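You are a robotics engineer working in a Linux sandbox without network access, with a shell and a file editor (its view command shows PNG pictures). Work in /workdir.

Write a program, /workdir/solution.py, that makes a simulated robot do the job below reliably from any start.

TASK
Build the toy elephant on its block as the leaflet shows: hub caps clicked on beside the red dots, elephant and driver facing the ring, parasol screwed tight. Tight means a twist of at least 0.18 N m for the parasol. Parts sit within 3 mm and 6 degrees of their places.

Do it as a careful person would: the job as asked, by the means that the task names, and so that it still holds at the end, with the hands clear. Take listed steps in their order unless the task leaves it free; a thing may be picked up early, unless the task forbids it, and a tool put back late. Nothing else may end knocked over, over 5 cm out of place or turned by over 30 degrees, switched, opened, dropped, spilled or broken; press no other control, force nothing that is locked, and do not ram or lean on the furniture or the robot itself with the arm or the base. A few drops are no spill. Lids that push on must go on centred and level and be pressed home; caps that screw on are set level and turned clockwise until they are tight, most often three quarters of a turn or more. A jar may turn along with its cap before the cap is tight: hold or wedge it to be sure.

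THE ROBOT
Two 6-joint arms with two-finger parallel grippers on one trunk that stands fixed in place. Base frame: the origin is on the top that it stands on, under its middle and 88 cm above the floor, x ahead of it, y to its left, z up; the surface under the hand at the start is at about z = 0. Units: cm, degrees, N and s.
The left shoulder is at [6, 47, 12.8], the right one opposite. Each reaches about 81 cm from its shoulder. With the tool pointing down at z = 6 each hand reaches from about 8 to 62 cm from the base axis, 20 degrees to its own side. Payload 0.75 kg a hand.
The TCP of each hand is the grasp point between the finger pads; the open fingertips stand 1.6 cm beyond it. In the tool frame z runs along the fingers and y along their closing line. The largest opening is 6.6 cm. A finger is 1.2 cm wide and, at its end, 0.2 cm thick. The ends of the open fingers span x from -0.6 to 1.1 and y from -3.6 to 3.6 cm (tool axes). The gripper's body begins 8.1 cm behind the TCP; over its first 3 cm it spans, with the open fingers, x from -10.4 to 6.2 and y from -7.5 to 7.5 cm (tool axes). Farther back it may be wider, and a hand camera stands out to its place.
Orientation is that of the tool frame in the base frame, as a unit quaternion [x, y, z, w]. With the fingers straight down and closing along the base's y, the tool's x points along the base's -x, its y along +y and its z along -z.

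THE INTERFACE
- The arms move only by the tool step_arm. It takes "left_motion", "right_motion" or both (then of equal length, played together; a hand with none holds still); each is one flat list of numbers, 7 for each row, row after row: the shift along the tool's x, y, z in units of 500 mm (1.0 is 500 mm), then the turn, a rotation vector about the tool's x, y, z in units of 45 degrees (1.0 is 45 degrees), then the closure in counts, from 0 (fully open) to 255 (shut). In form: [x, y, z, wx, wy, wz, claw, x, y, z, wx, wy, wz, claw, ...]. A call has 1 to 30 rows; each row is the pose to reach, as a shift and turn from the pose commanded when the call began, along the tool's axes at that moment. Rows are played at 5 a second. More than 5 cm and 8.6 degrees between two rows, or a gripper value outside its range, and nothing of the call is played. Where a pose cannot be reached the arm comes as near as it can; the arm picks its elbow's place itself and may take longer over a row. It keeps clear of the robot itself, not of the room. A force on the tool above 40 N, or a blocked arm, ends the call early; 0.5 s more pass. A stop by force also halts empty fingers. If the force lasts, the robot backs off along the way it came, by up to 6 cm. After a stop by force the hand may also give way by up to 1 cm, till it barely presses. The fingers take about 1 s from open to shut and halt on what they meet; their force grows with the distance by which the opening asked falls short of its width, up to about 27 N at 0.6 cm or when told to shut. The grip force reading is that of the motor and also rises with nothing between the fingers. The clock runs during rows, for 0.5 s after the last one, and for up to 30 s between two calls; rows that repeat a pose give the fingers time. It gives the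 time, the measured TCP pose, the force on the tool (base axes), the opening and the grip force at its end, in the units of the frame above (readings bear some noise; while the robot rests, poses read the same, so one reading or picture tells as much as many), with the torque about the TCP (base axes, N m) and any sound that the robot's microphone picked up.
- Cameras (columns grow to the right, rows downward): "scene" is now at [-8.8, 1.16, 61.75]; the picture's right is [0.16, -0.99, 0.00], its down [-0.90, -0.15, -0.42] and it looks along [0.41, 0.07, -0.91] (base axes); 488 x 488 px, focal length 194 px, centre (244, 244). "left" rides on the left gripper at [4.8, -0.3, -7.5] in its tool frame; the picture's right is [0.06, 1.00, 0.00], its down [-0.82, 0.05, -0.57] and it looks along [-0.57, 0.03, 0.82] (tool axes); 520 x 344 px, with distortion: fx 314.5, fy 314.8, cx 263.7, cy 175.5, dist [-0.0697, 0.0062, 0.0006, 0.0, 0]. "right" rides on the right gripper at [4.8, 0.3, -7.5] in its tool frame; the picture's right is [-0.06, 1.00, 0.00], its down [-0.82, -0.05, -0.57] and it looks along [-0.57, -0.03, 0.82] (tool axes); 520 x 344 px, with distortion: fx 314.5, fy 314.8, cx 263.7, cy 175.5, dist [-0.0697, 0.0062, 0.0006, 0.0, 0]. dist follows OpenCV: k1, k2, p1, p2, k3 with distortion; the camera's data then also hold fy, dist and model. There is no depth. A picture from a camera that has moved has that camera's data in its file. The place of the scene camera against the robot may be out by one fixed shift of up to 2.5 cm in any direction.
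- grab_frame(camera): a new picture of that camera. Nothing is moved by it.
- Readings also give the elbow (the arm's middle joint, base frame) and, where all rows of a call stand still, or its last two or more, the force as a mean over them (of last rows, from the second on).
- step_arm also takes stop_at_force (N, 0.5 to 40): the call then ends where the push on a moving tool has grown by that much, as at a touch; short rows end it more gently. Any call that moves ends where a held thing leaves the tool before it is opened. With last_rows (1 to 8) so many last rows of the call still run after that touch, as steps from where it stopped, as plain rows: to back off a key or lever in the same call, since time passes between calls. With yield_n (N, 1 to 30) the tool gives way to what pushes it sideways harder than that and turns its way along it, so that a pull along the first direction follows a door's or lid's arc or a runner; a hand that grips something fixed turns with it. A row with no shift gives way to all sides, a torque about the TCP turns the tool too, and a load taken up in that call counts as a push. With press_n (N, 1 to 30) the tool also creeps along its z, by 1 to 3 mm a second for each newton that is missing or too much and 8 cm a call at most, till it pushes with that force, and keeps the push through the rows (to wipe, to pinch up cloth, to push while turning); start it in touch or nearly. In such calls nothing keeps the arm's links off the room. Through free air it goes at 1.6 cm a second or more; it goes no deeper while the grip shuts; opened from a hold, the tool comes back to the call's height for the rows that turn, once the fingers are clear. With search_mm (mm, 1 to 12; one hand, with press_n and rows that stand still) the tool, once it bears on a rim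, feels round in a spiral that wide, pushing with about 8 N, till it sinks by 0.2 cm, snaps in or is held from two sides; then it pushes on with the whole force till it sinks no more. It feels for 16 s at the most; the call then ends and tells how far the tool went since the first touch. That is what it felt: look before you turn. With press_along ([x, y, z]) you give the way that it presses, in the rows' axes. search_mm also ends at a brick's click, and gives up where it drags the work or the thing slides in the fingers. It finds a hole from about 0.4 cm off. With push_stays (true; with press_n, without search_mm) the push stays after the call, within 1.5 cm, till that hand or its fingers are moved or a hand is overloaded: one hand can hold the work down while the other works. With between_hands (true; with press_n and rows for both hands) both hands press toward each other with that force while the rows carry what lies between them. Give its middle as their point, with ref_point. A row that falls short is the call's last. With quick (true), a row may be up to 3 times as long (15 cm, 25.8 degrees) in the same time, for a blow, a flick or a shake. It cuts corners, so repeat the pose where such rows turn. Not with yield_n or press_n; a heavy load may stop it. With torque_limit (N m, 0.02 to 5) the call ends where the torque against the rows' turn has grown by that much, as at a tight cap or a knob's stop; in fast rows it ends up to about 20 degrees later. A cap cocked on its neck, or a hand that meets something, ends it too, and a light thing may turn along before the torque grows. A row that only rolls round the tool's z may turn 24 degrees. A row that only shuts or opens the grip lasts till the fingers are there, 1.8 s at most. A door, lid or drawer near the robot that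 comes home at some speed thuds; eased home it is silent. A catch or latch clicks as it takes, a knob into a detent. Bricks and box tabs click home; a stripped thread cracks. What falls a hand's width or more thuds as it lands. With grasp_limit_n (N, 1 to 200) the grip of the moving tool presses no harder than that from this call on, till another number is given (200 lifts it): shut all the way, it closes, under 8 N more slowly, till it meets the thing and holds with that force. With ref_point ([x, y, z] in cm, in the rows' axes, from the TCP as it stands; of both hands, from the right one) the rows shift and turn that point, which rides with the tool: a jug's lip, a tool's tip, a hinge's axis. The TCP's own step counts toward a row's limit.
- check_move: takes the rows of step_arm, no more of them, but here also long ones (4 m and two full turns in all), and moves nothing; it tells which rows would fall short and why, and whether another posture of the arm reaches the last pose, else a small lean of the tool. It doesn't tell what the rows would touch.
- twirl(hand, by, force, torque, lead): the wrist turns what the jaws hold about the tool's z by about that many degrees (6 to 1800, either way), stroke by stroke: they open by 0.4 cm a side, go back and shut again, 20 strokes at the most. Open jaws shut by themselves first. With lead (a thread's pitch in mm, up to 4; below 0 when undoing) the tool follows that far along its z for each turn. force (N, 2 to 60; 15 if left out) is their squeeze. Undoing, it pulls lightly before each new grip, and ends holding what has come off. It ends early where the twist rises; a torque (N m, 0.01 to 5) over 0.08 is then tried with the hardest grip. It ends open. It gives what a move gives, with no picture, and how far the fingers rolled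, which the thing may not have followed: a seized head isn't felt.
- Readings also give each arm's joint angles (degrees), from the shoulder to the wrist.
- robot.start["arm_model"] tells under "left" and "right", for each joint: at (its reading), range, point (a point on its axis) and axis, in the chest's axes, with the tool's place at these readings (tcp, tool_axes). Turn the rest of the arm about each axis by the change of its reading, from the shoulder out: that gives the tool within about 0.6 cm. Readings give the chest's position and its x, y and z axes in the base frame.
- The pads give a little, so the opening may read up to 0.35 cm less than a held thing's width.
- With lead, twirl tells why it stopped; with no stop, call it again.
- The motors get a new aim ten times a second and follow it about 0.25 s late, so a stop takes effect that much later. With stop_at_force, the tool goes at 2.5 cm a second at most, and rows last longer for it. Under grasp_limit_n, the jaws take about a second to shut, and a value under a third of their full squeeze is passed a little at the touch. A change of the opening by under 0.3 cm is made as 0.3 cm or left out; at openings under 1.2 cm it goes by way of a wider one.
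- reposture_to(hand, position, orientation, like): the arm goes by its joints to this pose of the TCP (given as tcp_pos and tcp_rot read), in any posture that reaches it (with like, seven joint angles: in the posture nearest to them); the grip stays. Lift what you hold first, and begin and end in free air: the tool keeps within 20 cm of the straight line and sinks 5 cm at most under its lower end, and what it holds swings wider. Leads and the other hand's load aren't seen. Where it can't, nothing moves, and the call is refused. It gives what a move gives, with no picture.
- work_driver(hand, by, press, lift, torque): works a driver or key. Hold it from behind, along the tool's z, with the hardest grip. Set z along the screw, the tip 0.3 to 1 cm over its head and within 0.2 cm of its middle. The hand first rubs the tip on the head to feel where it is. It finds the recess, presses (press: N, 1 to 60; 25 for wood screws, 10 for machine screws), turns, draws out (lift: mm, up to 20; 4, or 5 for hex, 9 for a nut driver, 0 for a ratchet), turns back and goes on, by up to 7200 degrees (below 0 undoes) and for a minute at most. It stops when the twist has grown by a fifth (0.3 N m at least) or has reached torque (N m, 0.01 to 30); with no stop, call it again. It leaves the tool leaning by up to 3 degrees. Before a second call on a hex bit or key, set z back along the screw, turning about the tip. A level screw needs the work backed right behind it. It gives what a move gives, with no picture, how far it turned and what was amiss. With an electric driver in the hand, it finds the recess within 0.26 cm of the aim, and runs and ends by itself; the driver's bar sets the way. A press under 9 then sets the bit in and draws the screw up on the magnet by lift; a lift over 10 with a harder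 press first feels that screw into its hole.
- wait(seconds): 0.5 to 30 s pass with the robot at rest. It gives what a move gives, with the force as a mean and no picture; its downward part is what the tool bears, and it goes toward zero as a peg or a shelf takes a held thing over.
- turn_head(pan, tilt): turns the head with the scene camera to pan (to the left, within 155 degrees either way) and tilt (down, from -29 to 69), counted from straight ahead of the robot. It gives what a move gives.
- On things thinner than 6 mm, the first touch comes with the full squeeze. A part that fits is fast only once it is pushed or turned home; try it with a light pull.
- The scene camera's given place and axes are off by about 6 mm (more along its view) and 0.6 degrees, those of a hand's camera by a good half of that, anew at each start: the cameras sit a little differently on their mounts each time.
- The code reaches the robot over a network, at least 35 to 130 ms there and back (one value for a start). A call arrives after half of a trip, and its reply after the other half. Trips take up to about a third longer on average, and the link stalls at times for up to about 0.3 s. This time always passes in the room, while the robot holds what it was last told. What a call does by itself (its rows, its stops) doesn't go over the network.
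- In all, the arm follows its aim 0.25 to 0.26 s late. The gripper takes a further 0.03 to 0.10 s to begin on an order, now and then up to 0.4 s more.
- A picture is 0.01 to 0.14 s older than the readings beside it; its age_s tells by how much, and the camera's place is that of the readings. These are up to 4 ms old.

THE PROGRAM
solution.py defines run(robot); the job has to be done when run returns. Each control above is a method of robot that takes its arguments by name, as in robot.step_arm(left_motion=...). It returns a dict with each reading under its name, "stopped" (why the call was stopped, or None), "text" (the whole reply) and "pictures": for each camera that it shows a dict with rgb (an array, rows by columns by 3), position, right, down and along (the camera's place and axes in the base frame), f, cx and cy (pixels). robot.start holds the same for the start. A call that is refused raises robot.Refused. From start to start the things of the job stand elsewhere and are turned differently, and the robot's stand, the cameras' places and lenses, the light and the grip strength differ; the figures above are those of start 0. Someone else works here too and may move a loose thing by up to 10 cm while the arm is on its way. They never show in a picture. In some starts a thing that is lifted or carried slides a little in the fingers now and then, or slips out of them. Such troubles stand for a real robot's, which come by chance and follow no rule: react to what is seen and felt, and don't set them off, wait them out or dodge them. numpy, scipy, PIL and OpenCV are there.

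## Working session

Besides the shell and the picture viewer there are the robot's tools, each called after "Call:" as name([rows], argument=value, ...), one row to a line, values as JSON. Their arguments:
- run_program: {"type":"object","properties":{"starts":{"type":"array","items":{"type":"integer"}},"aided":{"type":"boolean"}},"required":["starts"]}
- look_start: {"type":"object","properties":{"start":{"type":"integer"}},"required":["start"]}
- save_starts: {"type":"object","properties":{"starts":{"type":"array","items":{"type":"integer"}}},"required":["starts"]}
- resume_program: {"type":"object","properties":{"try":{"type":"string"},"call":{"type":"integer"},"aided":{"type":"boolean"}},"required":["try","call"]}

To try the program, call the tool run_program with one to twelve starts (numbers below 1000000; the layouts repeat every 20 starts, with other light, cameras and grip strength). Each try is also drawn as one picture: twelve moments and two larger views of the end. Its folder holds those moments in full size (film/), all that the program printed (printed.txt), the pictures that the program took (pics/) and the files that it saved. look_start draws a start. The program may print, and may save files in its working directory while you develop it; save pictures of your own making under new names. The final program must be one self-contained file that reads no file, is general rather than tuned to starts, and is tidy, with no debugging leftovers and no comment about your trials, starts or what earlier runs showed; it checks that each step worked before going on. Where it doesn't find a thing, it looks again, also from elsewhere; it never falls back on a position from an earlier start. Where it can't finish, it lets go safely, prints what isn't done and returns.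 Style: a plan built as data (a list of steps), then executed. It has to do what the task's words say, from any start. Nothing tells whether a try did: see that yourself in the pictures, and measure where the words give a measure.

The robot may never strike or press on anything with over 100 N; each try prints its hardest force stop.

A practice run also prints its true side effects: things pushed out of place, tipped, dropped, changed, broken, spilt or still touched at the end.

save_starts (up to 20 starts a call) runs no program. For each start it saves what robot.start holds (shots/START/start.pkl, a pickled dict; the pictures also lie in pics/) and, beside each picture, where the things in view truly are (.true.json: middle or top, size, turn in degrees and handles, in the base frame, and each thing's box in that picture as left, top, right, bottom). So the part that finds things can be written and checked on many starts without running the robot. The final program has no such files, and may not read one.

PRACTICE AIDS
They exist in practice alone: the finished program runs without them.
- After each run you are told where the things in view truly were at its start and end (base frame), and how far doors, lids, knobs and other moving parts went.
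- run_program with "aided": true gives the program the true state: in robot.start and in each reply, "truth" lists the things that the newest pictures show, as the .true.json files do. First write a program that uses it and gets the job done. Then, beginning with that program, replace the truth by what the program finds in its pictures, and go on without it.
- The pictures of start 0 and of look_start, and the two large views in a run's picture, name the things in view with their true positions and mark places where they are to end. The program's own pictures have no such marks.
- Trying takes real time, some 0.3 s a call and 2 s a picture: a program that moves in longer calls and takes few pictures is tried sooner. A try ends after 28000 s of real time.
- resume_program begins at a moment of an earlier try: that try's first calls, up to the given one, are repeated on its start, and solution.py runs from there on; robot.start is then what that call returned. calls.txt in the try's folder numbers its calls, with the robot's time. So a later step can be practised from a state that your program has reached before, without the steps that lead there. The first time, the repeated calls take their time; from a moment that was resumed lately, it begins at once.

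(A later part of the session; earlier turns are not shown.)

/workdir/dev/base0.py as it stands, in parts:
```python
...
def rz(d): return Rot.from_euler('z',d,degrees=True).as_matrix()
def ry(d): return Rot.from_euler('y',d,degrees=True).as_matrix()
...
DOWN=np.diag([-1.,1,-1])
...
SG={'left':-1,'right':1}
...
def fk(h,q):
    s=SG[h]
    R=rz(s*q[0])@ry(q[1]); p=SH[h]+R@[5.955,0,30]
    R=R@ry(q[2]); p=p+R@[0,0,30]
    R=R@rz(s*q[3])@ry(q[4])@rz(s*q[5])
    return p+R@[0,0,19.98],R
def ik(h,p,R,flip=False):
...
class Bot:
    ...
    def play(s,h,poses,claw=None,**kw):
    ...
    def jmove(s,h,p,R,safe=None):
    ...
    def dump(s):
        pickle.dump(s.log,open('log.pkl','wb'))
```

```bash
cd /workdir; cat > dev/sheet.py <<'EOF'
import pickle,sys
from PIL import Image, ImageDraw
def sheet(ims,cols=3,scale=1.2,out='/tmp/a.png'):
    w=int(max(i.size[0] for t,i in ims)*scale); h=int(max(i.size[1] for t,i in ims)*scale)
    W=Image.new('RGB',(cols*w,((len(ims)+cols-1)//cols)*h)); D=ImageDraw.Draw(W)
    for k,(t,im) in enumerate(ims):
        W.paste(im.resize((int(im.size[0]*scale),int(im.size[1]*scale)),Image.LANCZOS),((k%cols)*w,(k//cols)*h))
        D.text(((k%cols)*w+4,(k//cols)*h+4),t,fill=(255,255,0))
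    W.save(out)
if __name__=='__main__':
    L=pickle.load(open(f'runs/{sys.argv[1]}/log.pkl','rb'))
    keys=sys.argv[2].split(',')
    ims=[(f'{i} {e[0]}',Image.fromarray(e[2]['pictures'][e[1]]['rgb']).rotate(0 if e[1]=='scene' else 180)) for i,e in enumerate(L) if any(e[0].startswith(k) for k in keys) or str(i) in keys]
    sheet(ims,int(sys.argv[3]) if len(sys.argv)>3 else 3,float(sys.argv[4]) if len(sys.argv)>4 else 1.2, sys.argv[5] if len(sys.argv)>5 else '/tmp/a.png')
EOF
python3 dev/sheet.py 004_start1 cart 3 1.2; grep -v STOP runs/004_start1/printed.txt | cut -c1-170 | head -40
```

```text
cart right t 4.5 pos [24.05  1.82 18.06] err [0. 0. 0.] [0. 0. 0.] F [-0.2, -0.3, 2.8] q [ 59.2  56.9  12.3  34.5 123.   75.7]
cart right t 6.5 pos [17.16  3.23 15.1 ] err [0. 0. 0.] [0. 0. 0.] F [6.0, 24.2, 4.8] q [76.5 35.4 52.3  2.6 94.5 76.3]
cart right t 10.4 pos [21.37 -1.87 12.01] err [-0.22  0.03  1.06] [ 1.1 -0.5 -0.4] F [3.3, 9.8, 3.3] q [ 71.2  24.3  76.6  -0.1  77.8 -18.4]
cart right t 13.1 pos [21.7  -4.1  10.22] err [0.11 0.07 1.94] [ 2. -1.  0.] F [-0.7, 2.4, 5.7] q [ 65.6   8.7 108.2  15.9  38.9 -35. ]
cart right t 15.7 pos [21.51 -4.73  8.19] err [-0.08  0.17  1.9 ] [ 2.3 -1.   0.3] F [1.9, 0.6, 3.9] q [ 62.    6.7 122.5  57.1  21.4 -77.5]
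cart right t 19.8 pos [25.99  0.12 12.9 ] err [ 0.05 -0.25  1.95] [ 2.  -0.6 -0.6] F [2.8, 3.5, 6.0] q [ 66.9  31.1  63.7   0.2  83.2 -82.6]
cart right t 22.9 pos [20.67 -0.35 17.51] err [0. 0. 0.] [0. 0. 0.] F [5.3, 17.5, 4.7] q [ 76.8  18.3  76.8 -10.8  74.   -7.9]
cart right t 24.0 pos [20.66 -0.36 17.51] err [0. 0. 0.] [0. 0. 0.] F [4.5, 16.2, 3.0] q [ 76.8  18.3  76.8 -10.9  74.   -7.9]
driver right t 28.2 pos [22.31 -7.81  7.56] err [-0.06  0.5   1.46] [ 2.  -0.4 -0.1] F [1.7, 3.1, 4.4] q [54.4 29.5 84.  28.6 87.3 47.1]
driver right t 30.9 pos [20.   -7.87  6.79] err [-0.08  0.44  1.62] [ 2.1 -0.2 -0.1] F [1.3, 2.5, 4.9] q [ 70.1  15.9 100.4   0.6  61.6  69.8]
driver right t 35.0 pos [ 22.7  -10.77   6.54] err [0.09 0.25 1.37] [ 2.  -0.6  0. ] F [1.1, 2.4, 6.4] q [ 65.   13.4 104.7   0.5  59.9 -25.2]
driver right t 38.0 pos [ 22.77 -11.73   4.85] err [0.16 0.52 1.41] [ 2.2 -0.5 -0. ] F [3.3, 1.2, 5.7] q [ 56.    3.8 129.6  43.4  25.2 -70.4]
driver right t 41.7 pos [25.82 -9.89  5.5 ] err [0.1  0.36 1.42] [ 2.1 -0.4  0.1] F [1.8, 3.0, 5.7] q [  52.2   19.7  100.    23.4   63.2 -109.4]
driver right t 50.3 pos [21.05 -4.74  5.61] err [0.04 0.55 1.53] [ 2.1 -0.3 -0.1] F [1.8, 3.3, 4.6] q [ 76.3  31.7  79.1 -13.5  82.1 140.1]
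driver right t 51.8 pos [20.87 -5.4  12.54] err [0. 0. 0.] [0. 0. 0.] F [1.6, 6.4, -3.3] q [ 76.6  27.4  72.8 -14.1  93.6 135.5]
driver right t 54.5 pos [22.81 -4.11  5.31] err [0.02 0.44 1.87] [ 2.  -0.9  0.6] F [1.3, 4.6, 4.9] q [ 72.5  45.4  57.4  -9.3 103.6 162.1]
rack right t 59.5 pos [ 13.6  -18.15  11.01] err [0.22 0.17 1.41] [ 1.9 -0.9  0.5] F [0.8, 2.7, 5.4] q [ 56.5   3.8 115.8  29.1  81.   45.4]
rack right t 61.4 pos [ 10.37 -18.67  13.29] err [0. 0. 0.] [0. 0. 0.] F [4.0, 11.7, 2.3] q [ 76.4  -7.7 117.7   7.4  74.4  74.2]
rack right t 65.3 pos [ 13.51 -22.66   8.91] err [-0.01  0.17  0.78] [ 1.4 -0.4 -0.4] F [-0.9, 2.3, 6.8] q [ 72.9 -13.6 132.5   0.   59.8 -16.8]
rack right t 67.8 pos [ 13.58 -24.68   6.55] err [0.06 0.12 0.78] [ 1.4 -0.7  0.4] F [-0.4, 0.1, 7.0] q [ 61.  -28.2 154.1  23.   32.5 -46.7]
rack right t 71.1 pos [ 18.72 -21.56   7.14] err [-0.08  0.09  0.83] [ 1.2 -0.4  0.5] F [1.0, 1.4, 6.7] q [  49.6   -3.8  128.9   23.3   59.8 -113.8]
rack right t 78.9 pos [ 14.48 -13.6   13.4 ] err [0. 0. 0.] [0. 0. 0.] F [-3.1, -12.5, -3.9] q [ 76.7  11.1  95.6  -1.7  90.6 145.2]
rack right t 80.0 pos [ 14.49 -13.58  13.41] err [0. 0. 0.] [0. 0. 0.] F [-1.7, -11.4, -2.4] q [ 76.7  11.1  95.5  -1.7  90.6 145.2]
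parasol right t 84.0 pos [ 31.64 -18.16  10.21] err [-0.04  0.32  0.71] [ 0.3 -0.4 -0.1] F [1.5, 3.1, 9.5] q [37.8 26.5 83.7 20.9 97.8 35.5]
parasol right t 86.7 pos [ 28.89 -18.2    8.9 ] err [0.08 0.28 0.51] [ 0.3  0.1 -0.3] F [1.0, 1.6, 5.5] q [ 51.4   7.2 108.4   0.3  64.2  51.5]
parasol right t 91.5 pos [ 31.77 -23.16   6.24] err [-0.11  0.34  0.4 ] [ 0.3 -0.2  0.4] F [2.3, 1.5, 5.9] q [  25.5    0.7  131.5   50.    42.9 -101.2]
parasol right t 96.6 pos [ 27.14 -18.19   6.11] err [0.04 0.29 0.27] [ 0.5 -0.  -0.4] F [0.7, 2.7, 5.0] q [ 71.4   3.7 127.9 -47.9  47.  105.2]
parasol right t 98.3 pos [ 26.97 -18.32  13.52] err [0. 0. 0.] [0. 0. 0.] F [3.8, 9.3, -0.6] q [ 76.6  -3.5 124.4 -51.9  60.7 104.1]
axles left t 102.3 pos [26.45 16.48 10.44] err [ 0.17 -0.14  0.34] [-0.  -0.9  0.3] F [2.1, -0.6, 6.7] q [43.9 21.  92.  23.1 92.7 39.9]
axles left t 105.2 pos [22.58 16.52  8.98] err [ 0.31 -0.1   0.35] [ 0.  -0.9 -0. ] F [1.6, -1.6, 6.5] q [ 61.8   3.3 113.2  -0.8  63.   62.2]
axles left t 109.0 pos [24.41 20.27  9.1 ] err [ 0.13 -0.19  0.47] [ 0.1 -1.  -0.2] F [0.5, -0.6, 5.8] q [ 55.9  -0.6 117.9  -0.9  62.2  -3.9]
axles left t 111.9 pos [23.51 22.18  6.89] err [0.22 0.01 0.62] [-0.2 -0.6  0. ] F [1.4, 0.1, 7.3] q [ 53.2 -14.7 142.6   5.5  26.9 -11.3]
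axles left t 115.8 pos [21.47 14.44 16.78] err [0. 0. 0.] [0. 0. 0.] F [-2.2, 13.0, -4.3] q [ 76.7   4.2  99.5 -22.5  83.1 104. ]
skip axles 120 15 [ 56.46  27.41  82.21  -0.92  85.35 176.66]
axles left t 122.2 pos [31.6  19.29  7.72] err [ 0.21 -0.49  0.4 ] [-0.5 -0.5  0.3] F [1.1, -1.9, 6.1] q [  39.8   12.5  104.9   15.2   67.9 -116.5]
elephant left t 128.1 pos [35.8  35.28 16.29] err [-0.06 -0.39  0.2 ] [-0.6 -0.4  0.2] F [1.8, -1.0, 5.7] q [ 12.3  13.6  91.6  15.5 106.1  25.4]
elephant left t 130.6 pos [30.28 34.16 14.26] err [ 0.   -0.22  0.17] [-0.6 -0.1  0.1] F [3.4, -1.2, 5.1] q [ 27.5 -13.6 121.2   0.6  72.   40.4]
elephant left t 133.7 pos [26.67 32.95  8.86] err [ 0.09 -0.58  0.54] [-0.9 -0.5  0.5] F [-1.6, -1.3, 6.4] q [ 64.4 -20.  149.1 -51.6  53.3 111.2]
elephant left t 138.2 pos [37.68 29.98 14.46] err [-0.04 -0.2   0.37] [-0.8 -0.4  0.1] F [1.1, -1.6, 5.7] q [ 28.    1.7 104.1   0.5  73.4 131. ]
elephant left t 141.4 pos [38.68 26.26  8.53] err [ 0.11 -0.22  0.21] [-0.6 -0.3  0.1] F [2.4, -1.4, 5.7] q [ 43.   31.4  80.7 -21.2 101.2 148.2]
```

View /tmp/a.png

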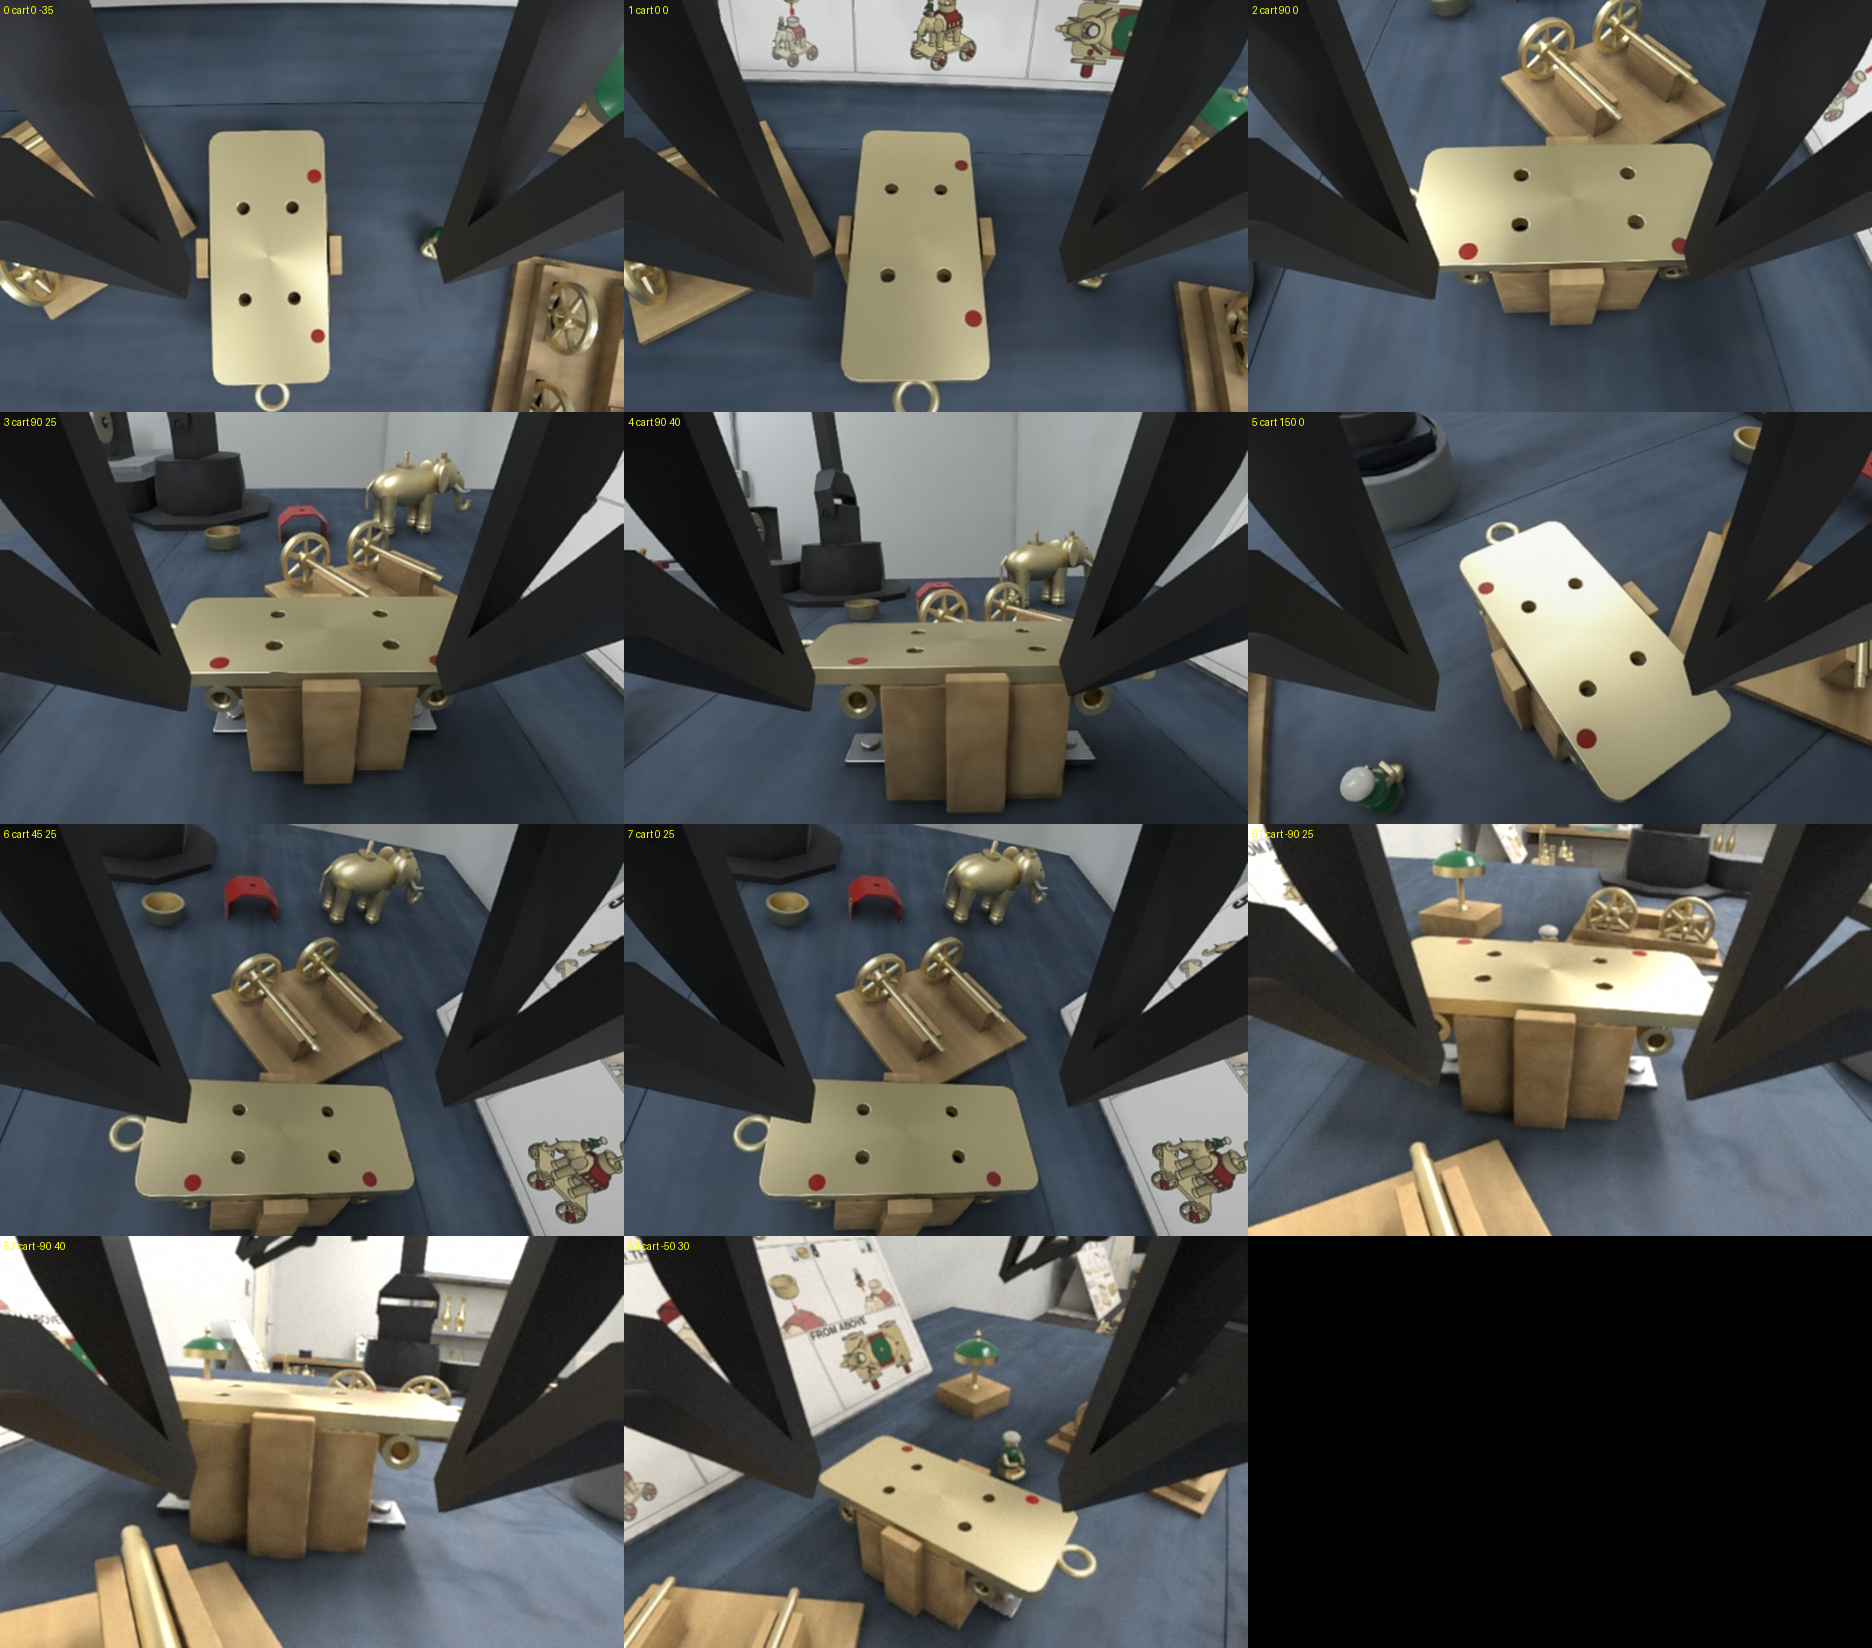

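```bash
cd /workdir; python3 dev/sheet.py 004_start1 driver,rack 4 0.95 /tmp/a.png; python3 dev/sheet.py 004_start1 parasol,axles 4 0.95 /tmp/b.png;  python3 dev/sheet.py 004_start1 elephant,saddle,seat 4 0.95 /tmp/c.png
```

```text
(no output)
```

View /tmp/a.png

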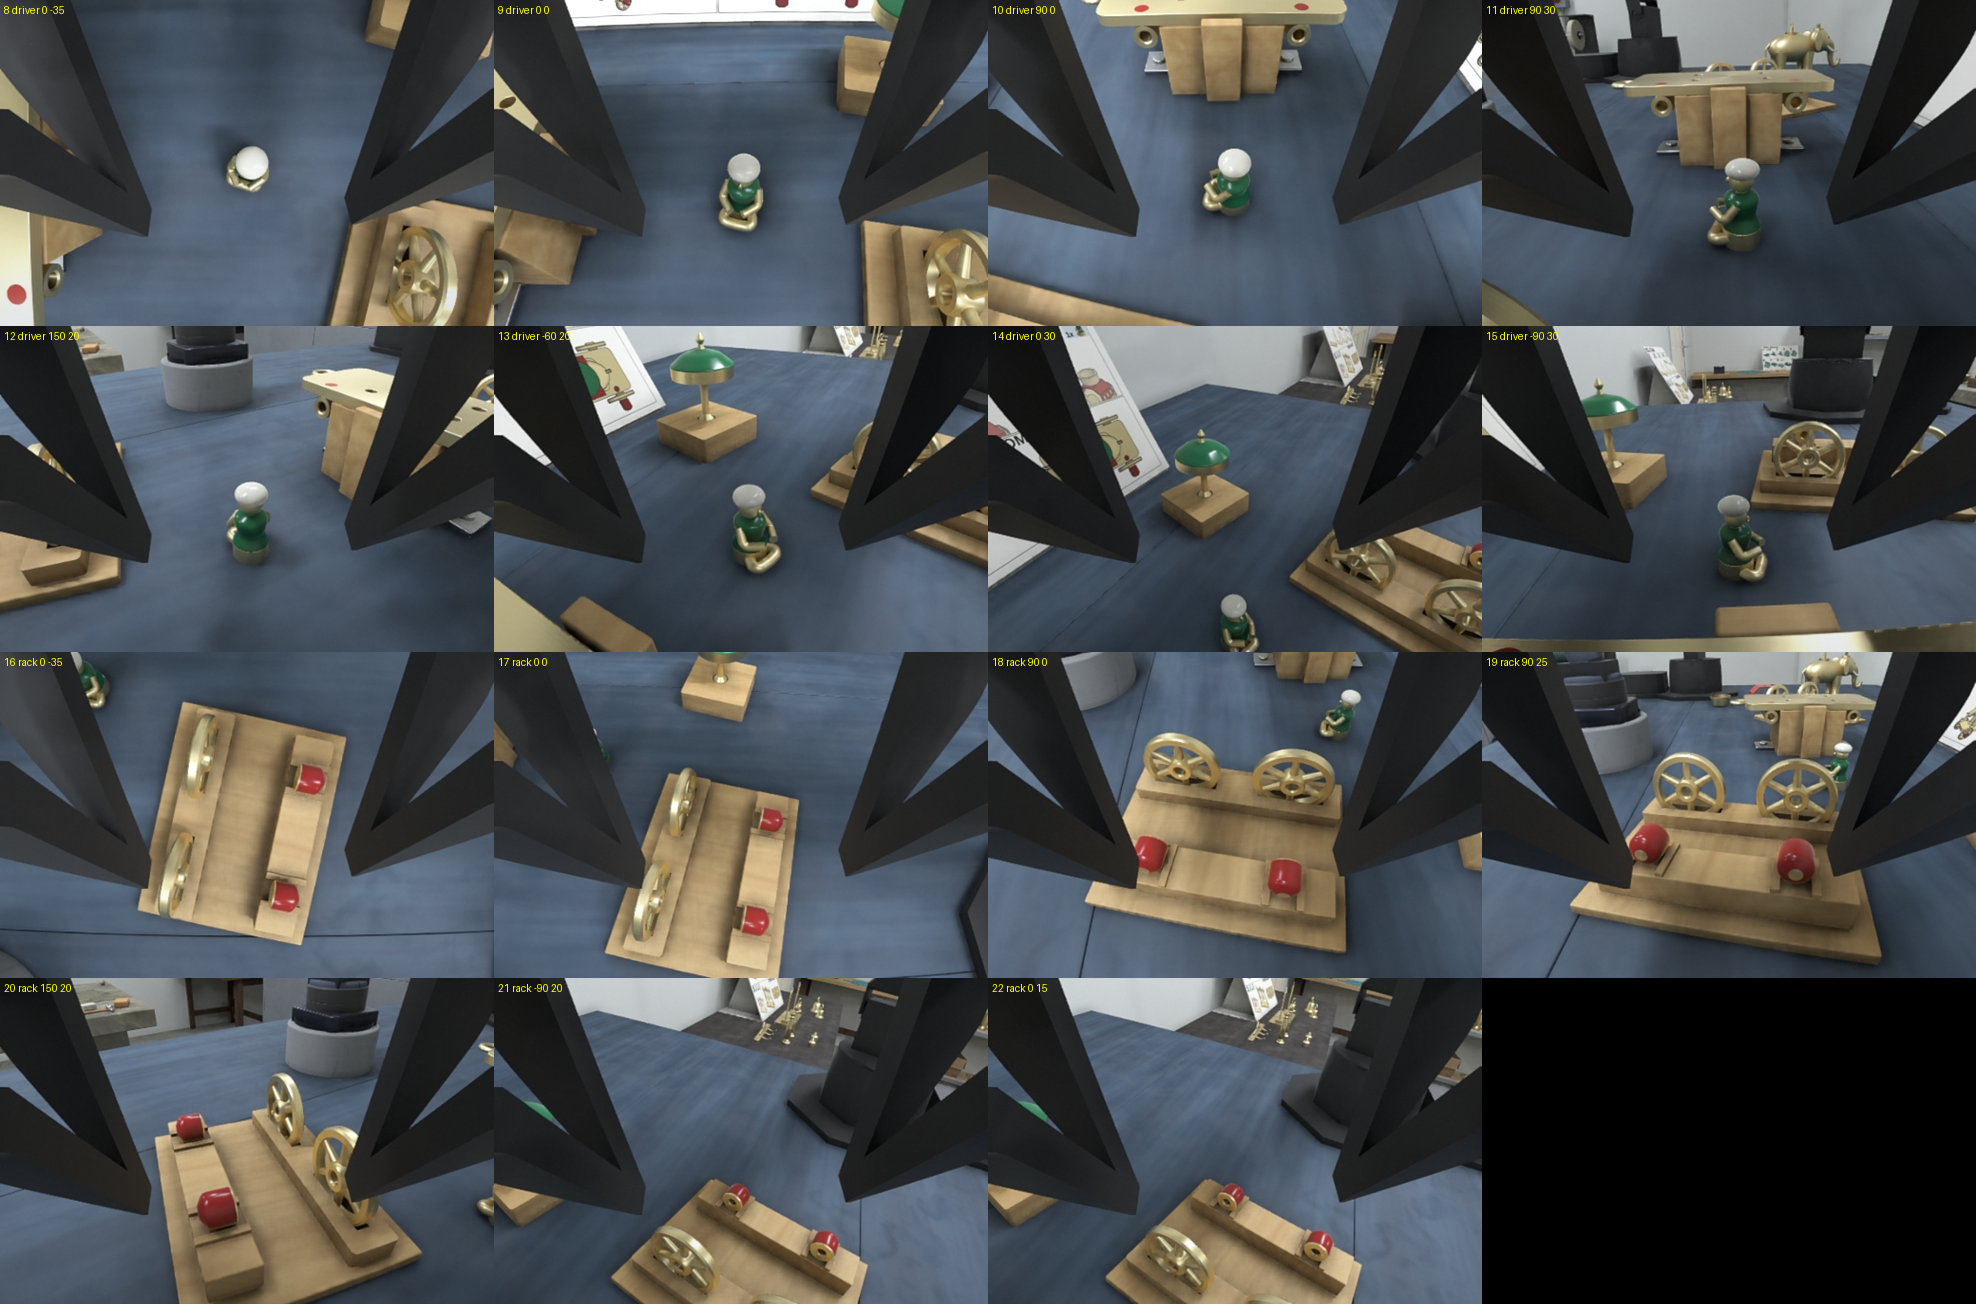

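View /tmp/b.png

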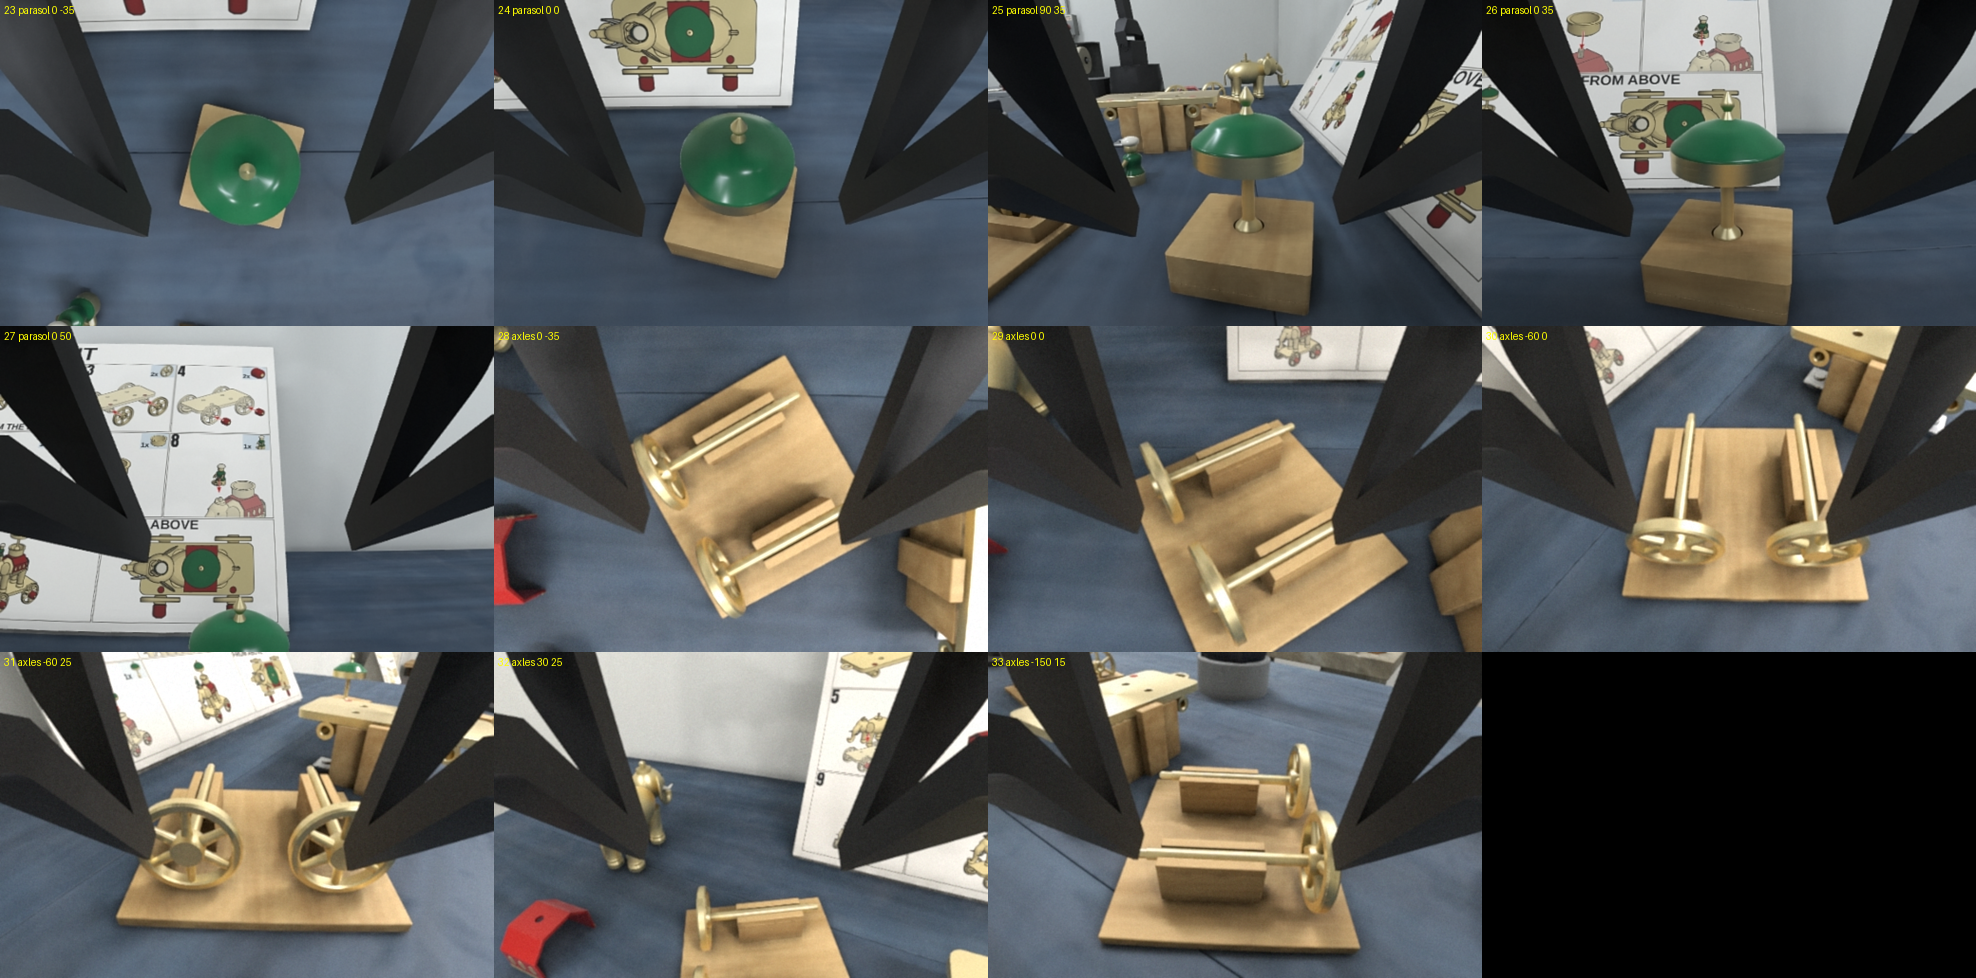

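View /tmp/c.png

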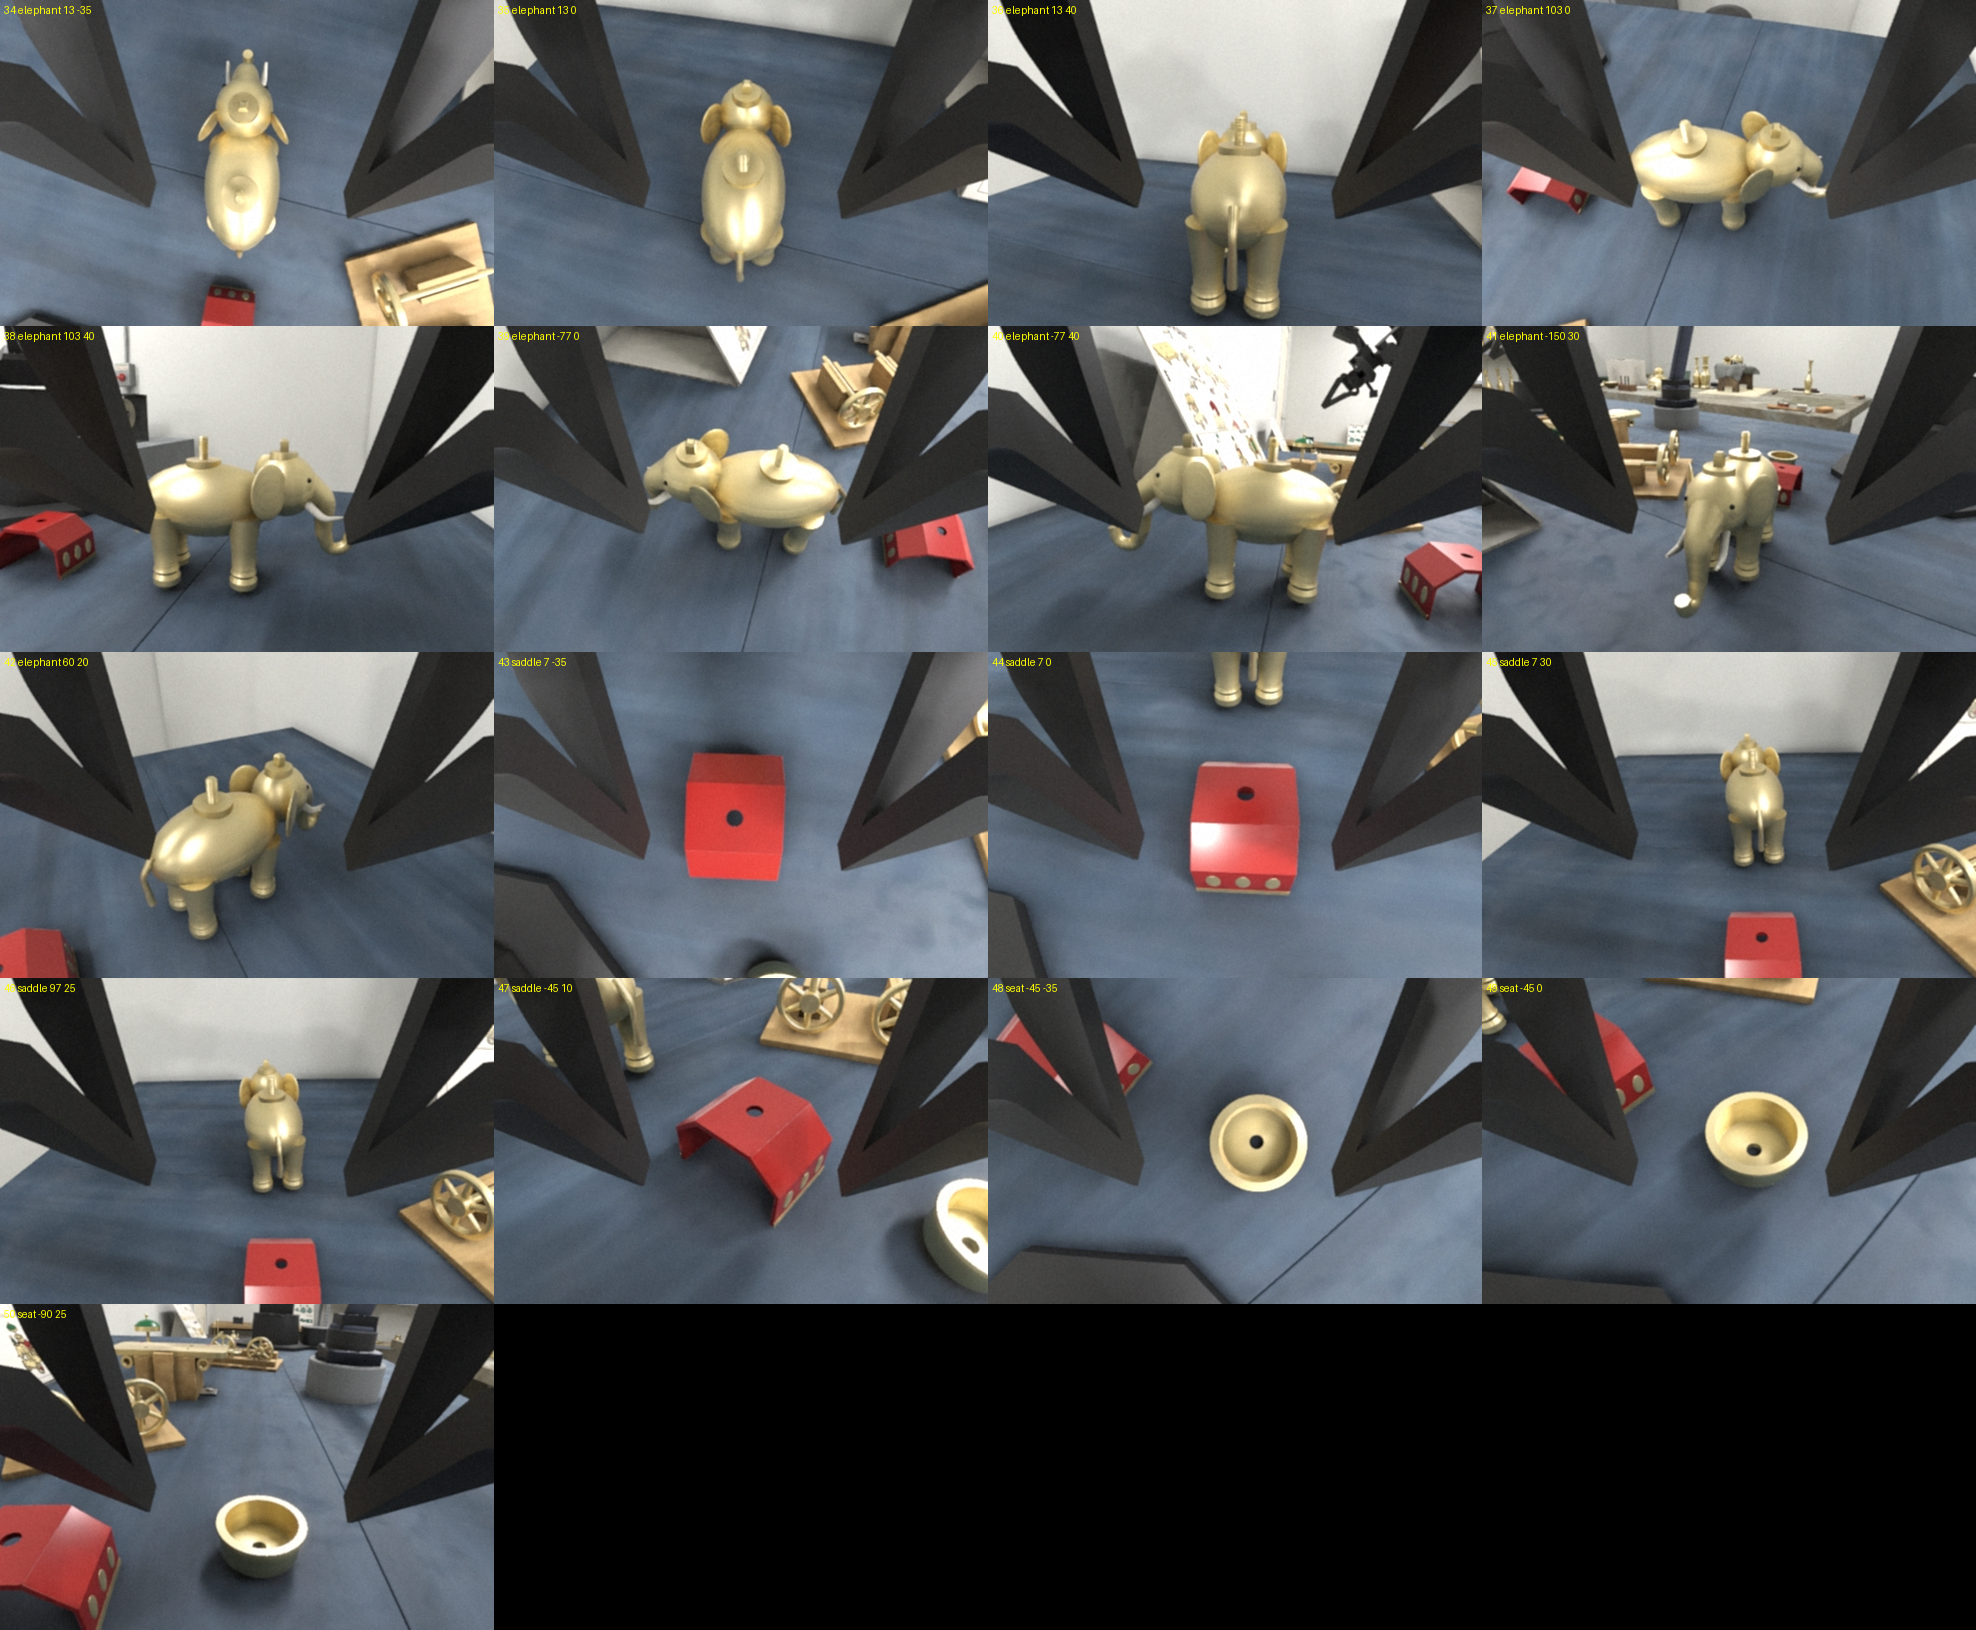

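```bash
cd /workdir; cat dev/base0.py > solution.py; cat >> solution.py <<'EOF'

def run(robot):
    b=Bot(robot); rec=[]
    def jpath(h,qa,qb,n=12):
        return [fk(h,qa+(qb-qa)*k/n) for k in range(1,n+1)]
    def chk(h,poses):
        p0,R0=b.cmd[h]; rows=[]
        for p,R in poses:
            rows+=list(R0.T@(p-p0)/50)+list(Rot.from_matrix(R0.T@R).as_rotvec(degrees=True)/45)+[0]
        return robot.check_move(**{h+'_motion':[float(v) for v in rows]})['text']
    h='right'
    q0=ik(h,*b.cmd[h])
    for q2,q3,q5 in [(-20,90,100),(20,90,60),(40,60,60),(0,120,40),(-30,140,70),(55,60,20),(-50,120,90)]:
        qa=np.array([60,q2,q3,0,q5,0.]); qb=qa.copy(); qb[0]=135
        P=jpath(h,q0,qa,5)+jpath(h,qa,qb,25)
        print(qa,fk(h,qa)[0],chk(h,P)[:200])
    for q2,q3,q5 in [(-20,90,100),(20,90,60)]:
        qa=np.array([-30,q2,q3,0,q5,0.]); qb=qa.copy(); qb[0]=-130
        P=jpath(h,q0,qa,5)+jpath(h,qa,qb,25)
        print(qa,fk(h,qa)[0],chk(h,P)[:200])
    for q6 in (0,90,170):
        qa=np.array([30,0,80,0,80,q6]); qb=qa.copy(); qb[4]=126
        print('pitch',q6,chk(h,jpath(h,q0,qa,7)+jpath(h,qa,qb,23))[:200])
    t=time.time()
    for h,p,R in [('right',[26,-8,14],rz(90)@ry(-25)@DOWN),('left',[30,15,12],rz(-90)@DOWN)]:
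        b.jmove(h,p,R,18); q0=ik(h,*b.cmd[h])
        def note(tag):
            rec.append((h,tag,b.cmd[h],b.last))
        note('start')
        for j in range(6):
            step=0.2 if j<3 else 0.5
            for k in [1,2,3,4,5,4,3,2,1,0,-1,-2,-3,-2,-1,0]:
                q=q0.copy(); q[j]+=k*step
                b.play(h,[fk(h,q)]*2); note((j,k))
        b.last=robot.wait(seconds=3); note('wait')
        b.jmove(h,[30,-30*SG[h],25],DOWN,18)
    print(time.time()-t)
    pickle.dump(rec,open('rec.pkl','wb'))
EOF
```

```text
(no output)
```

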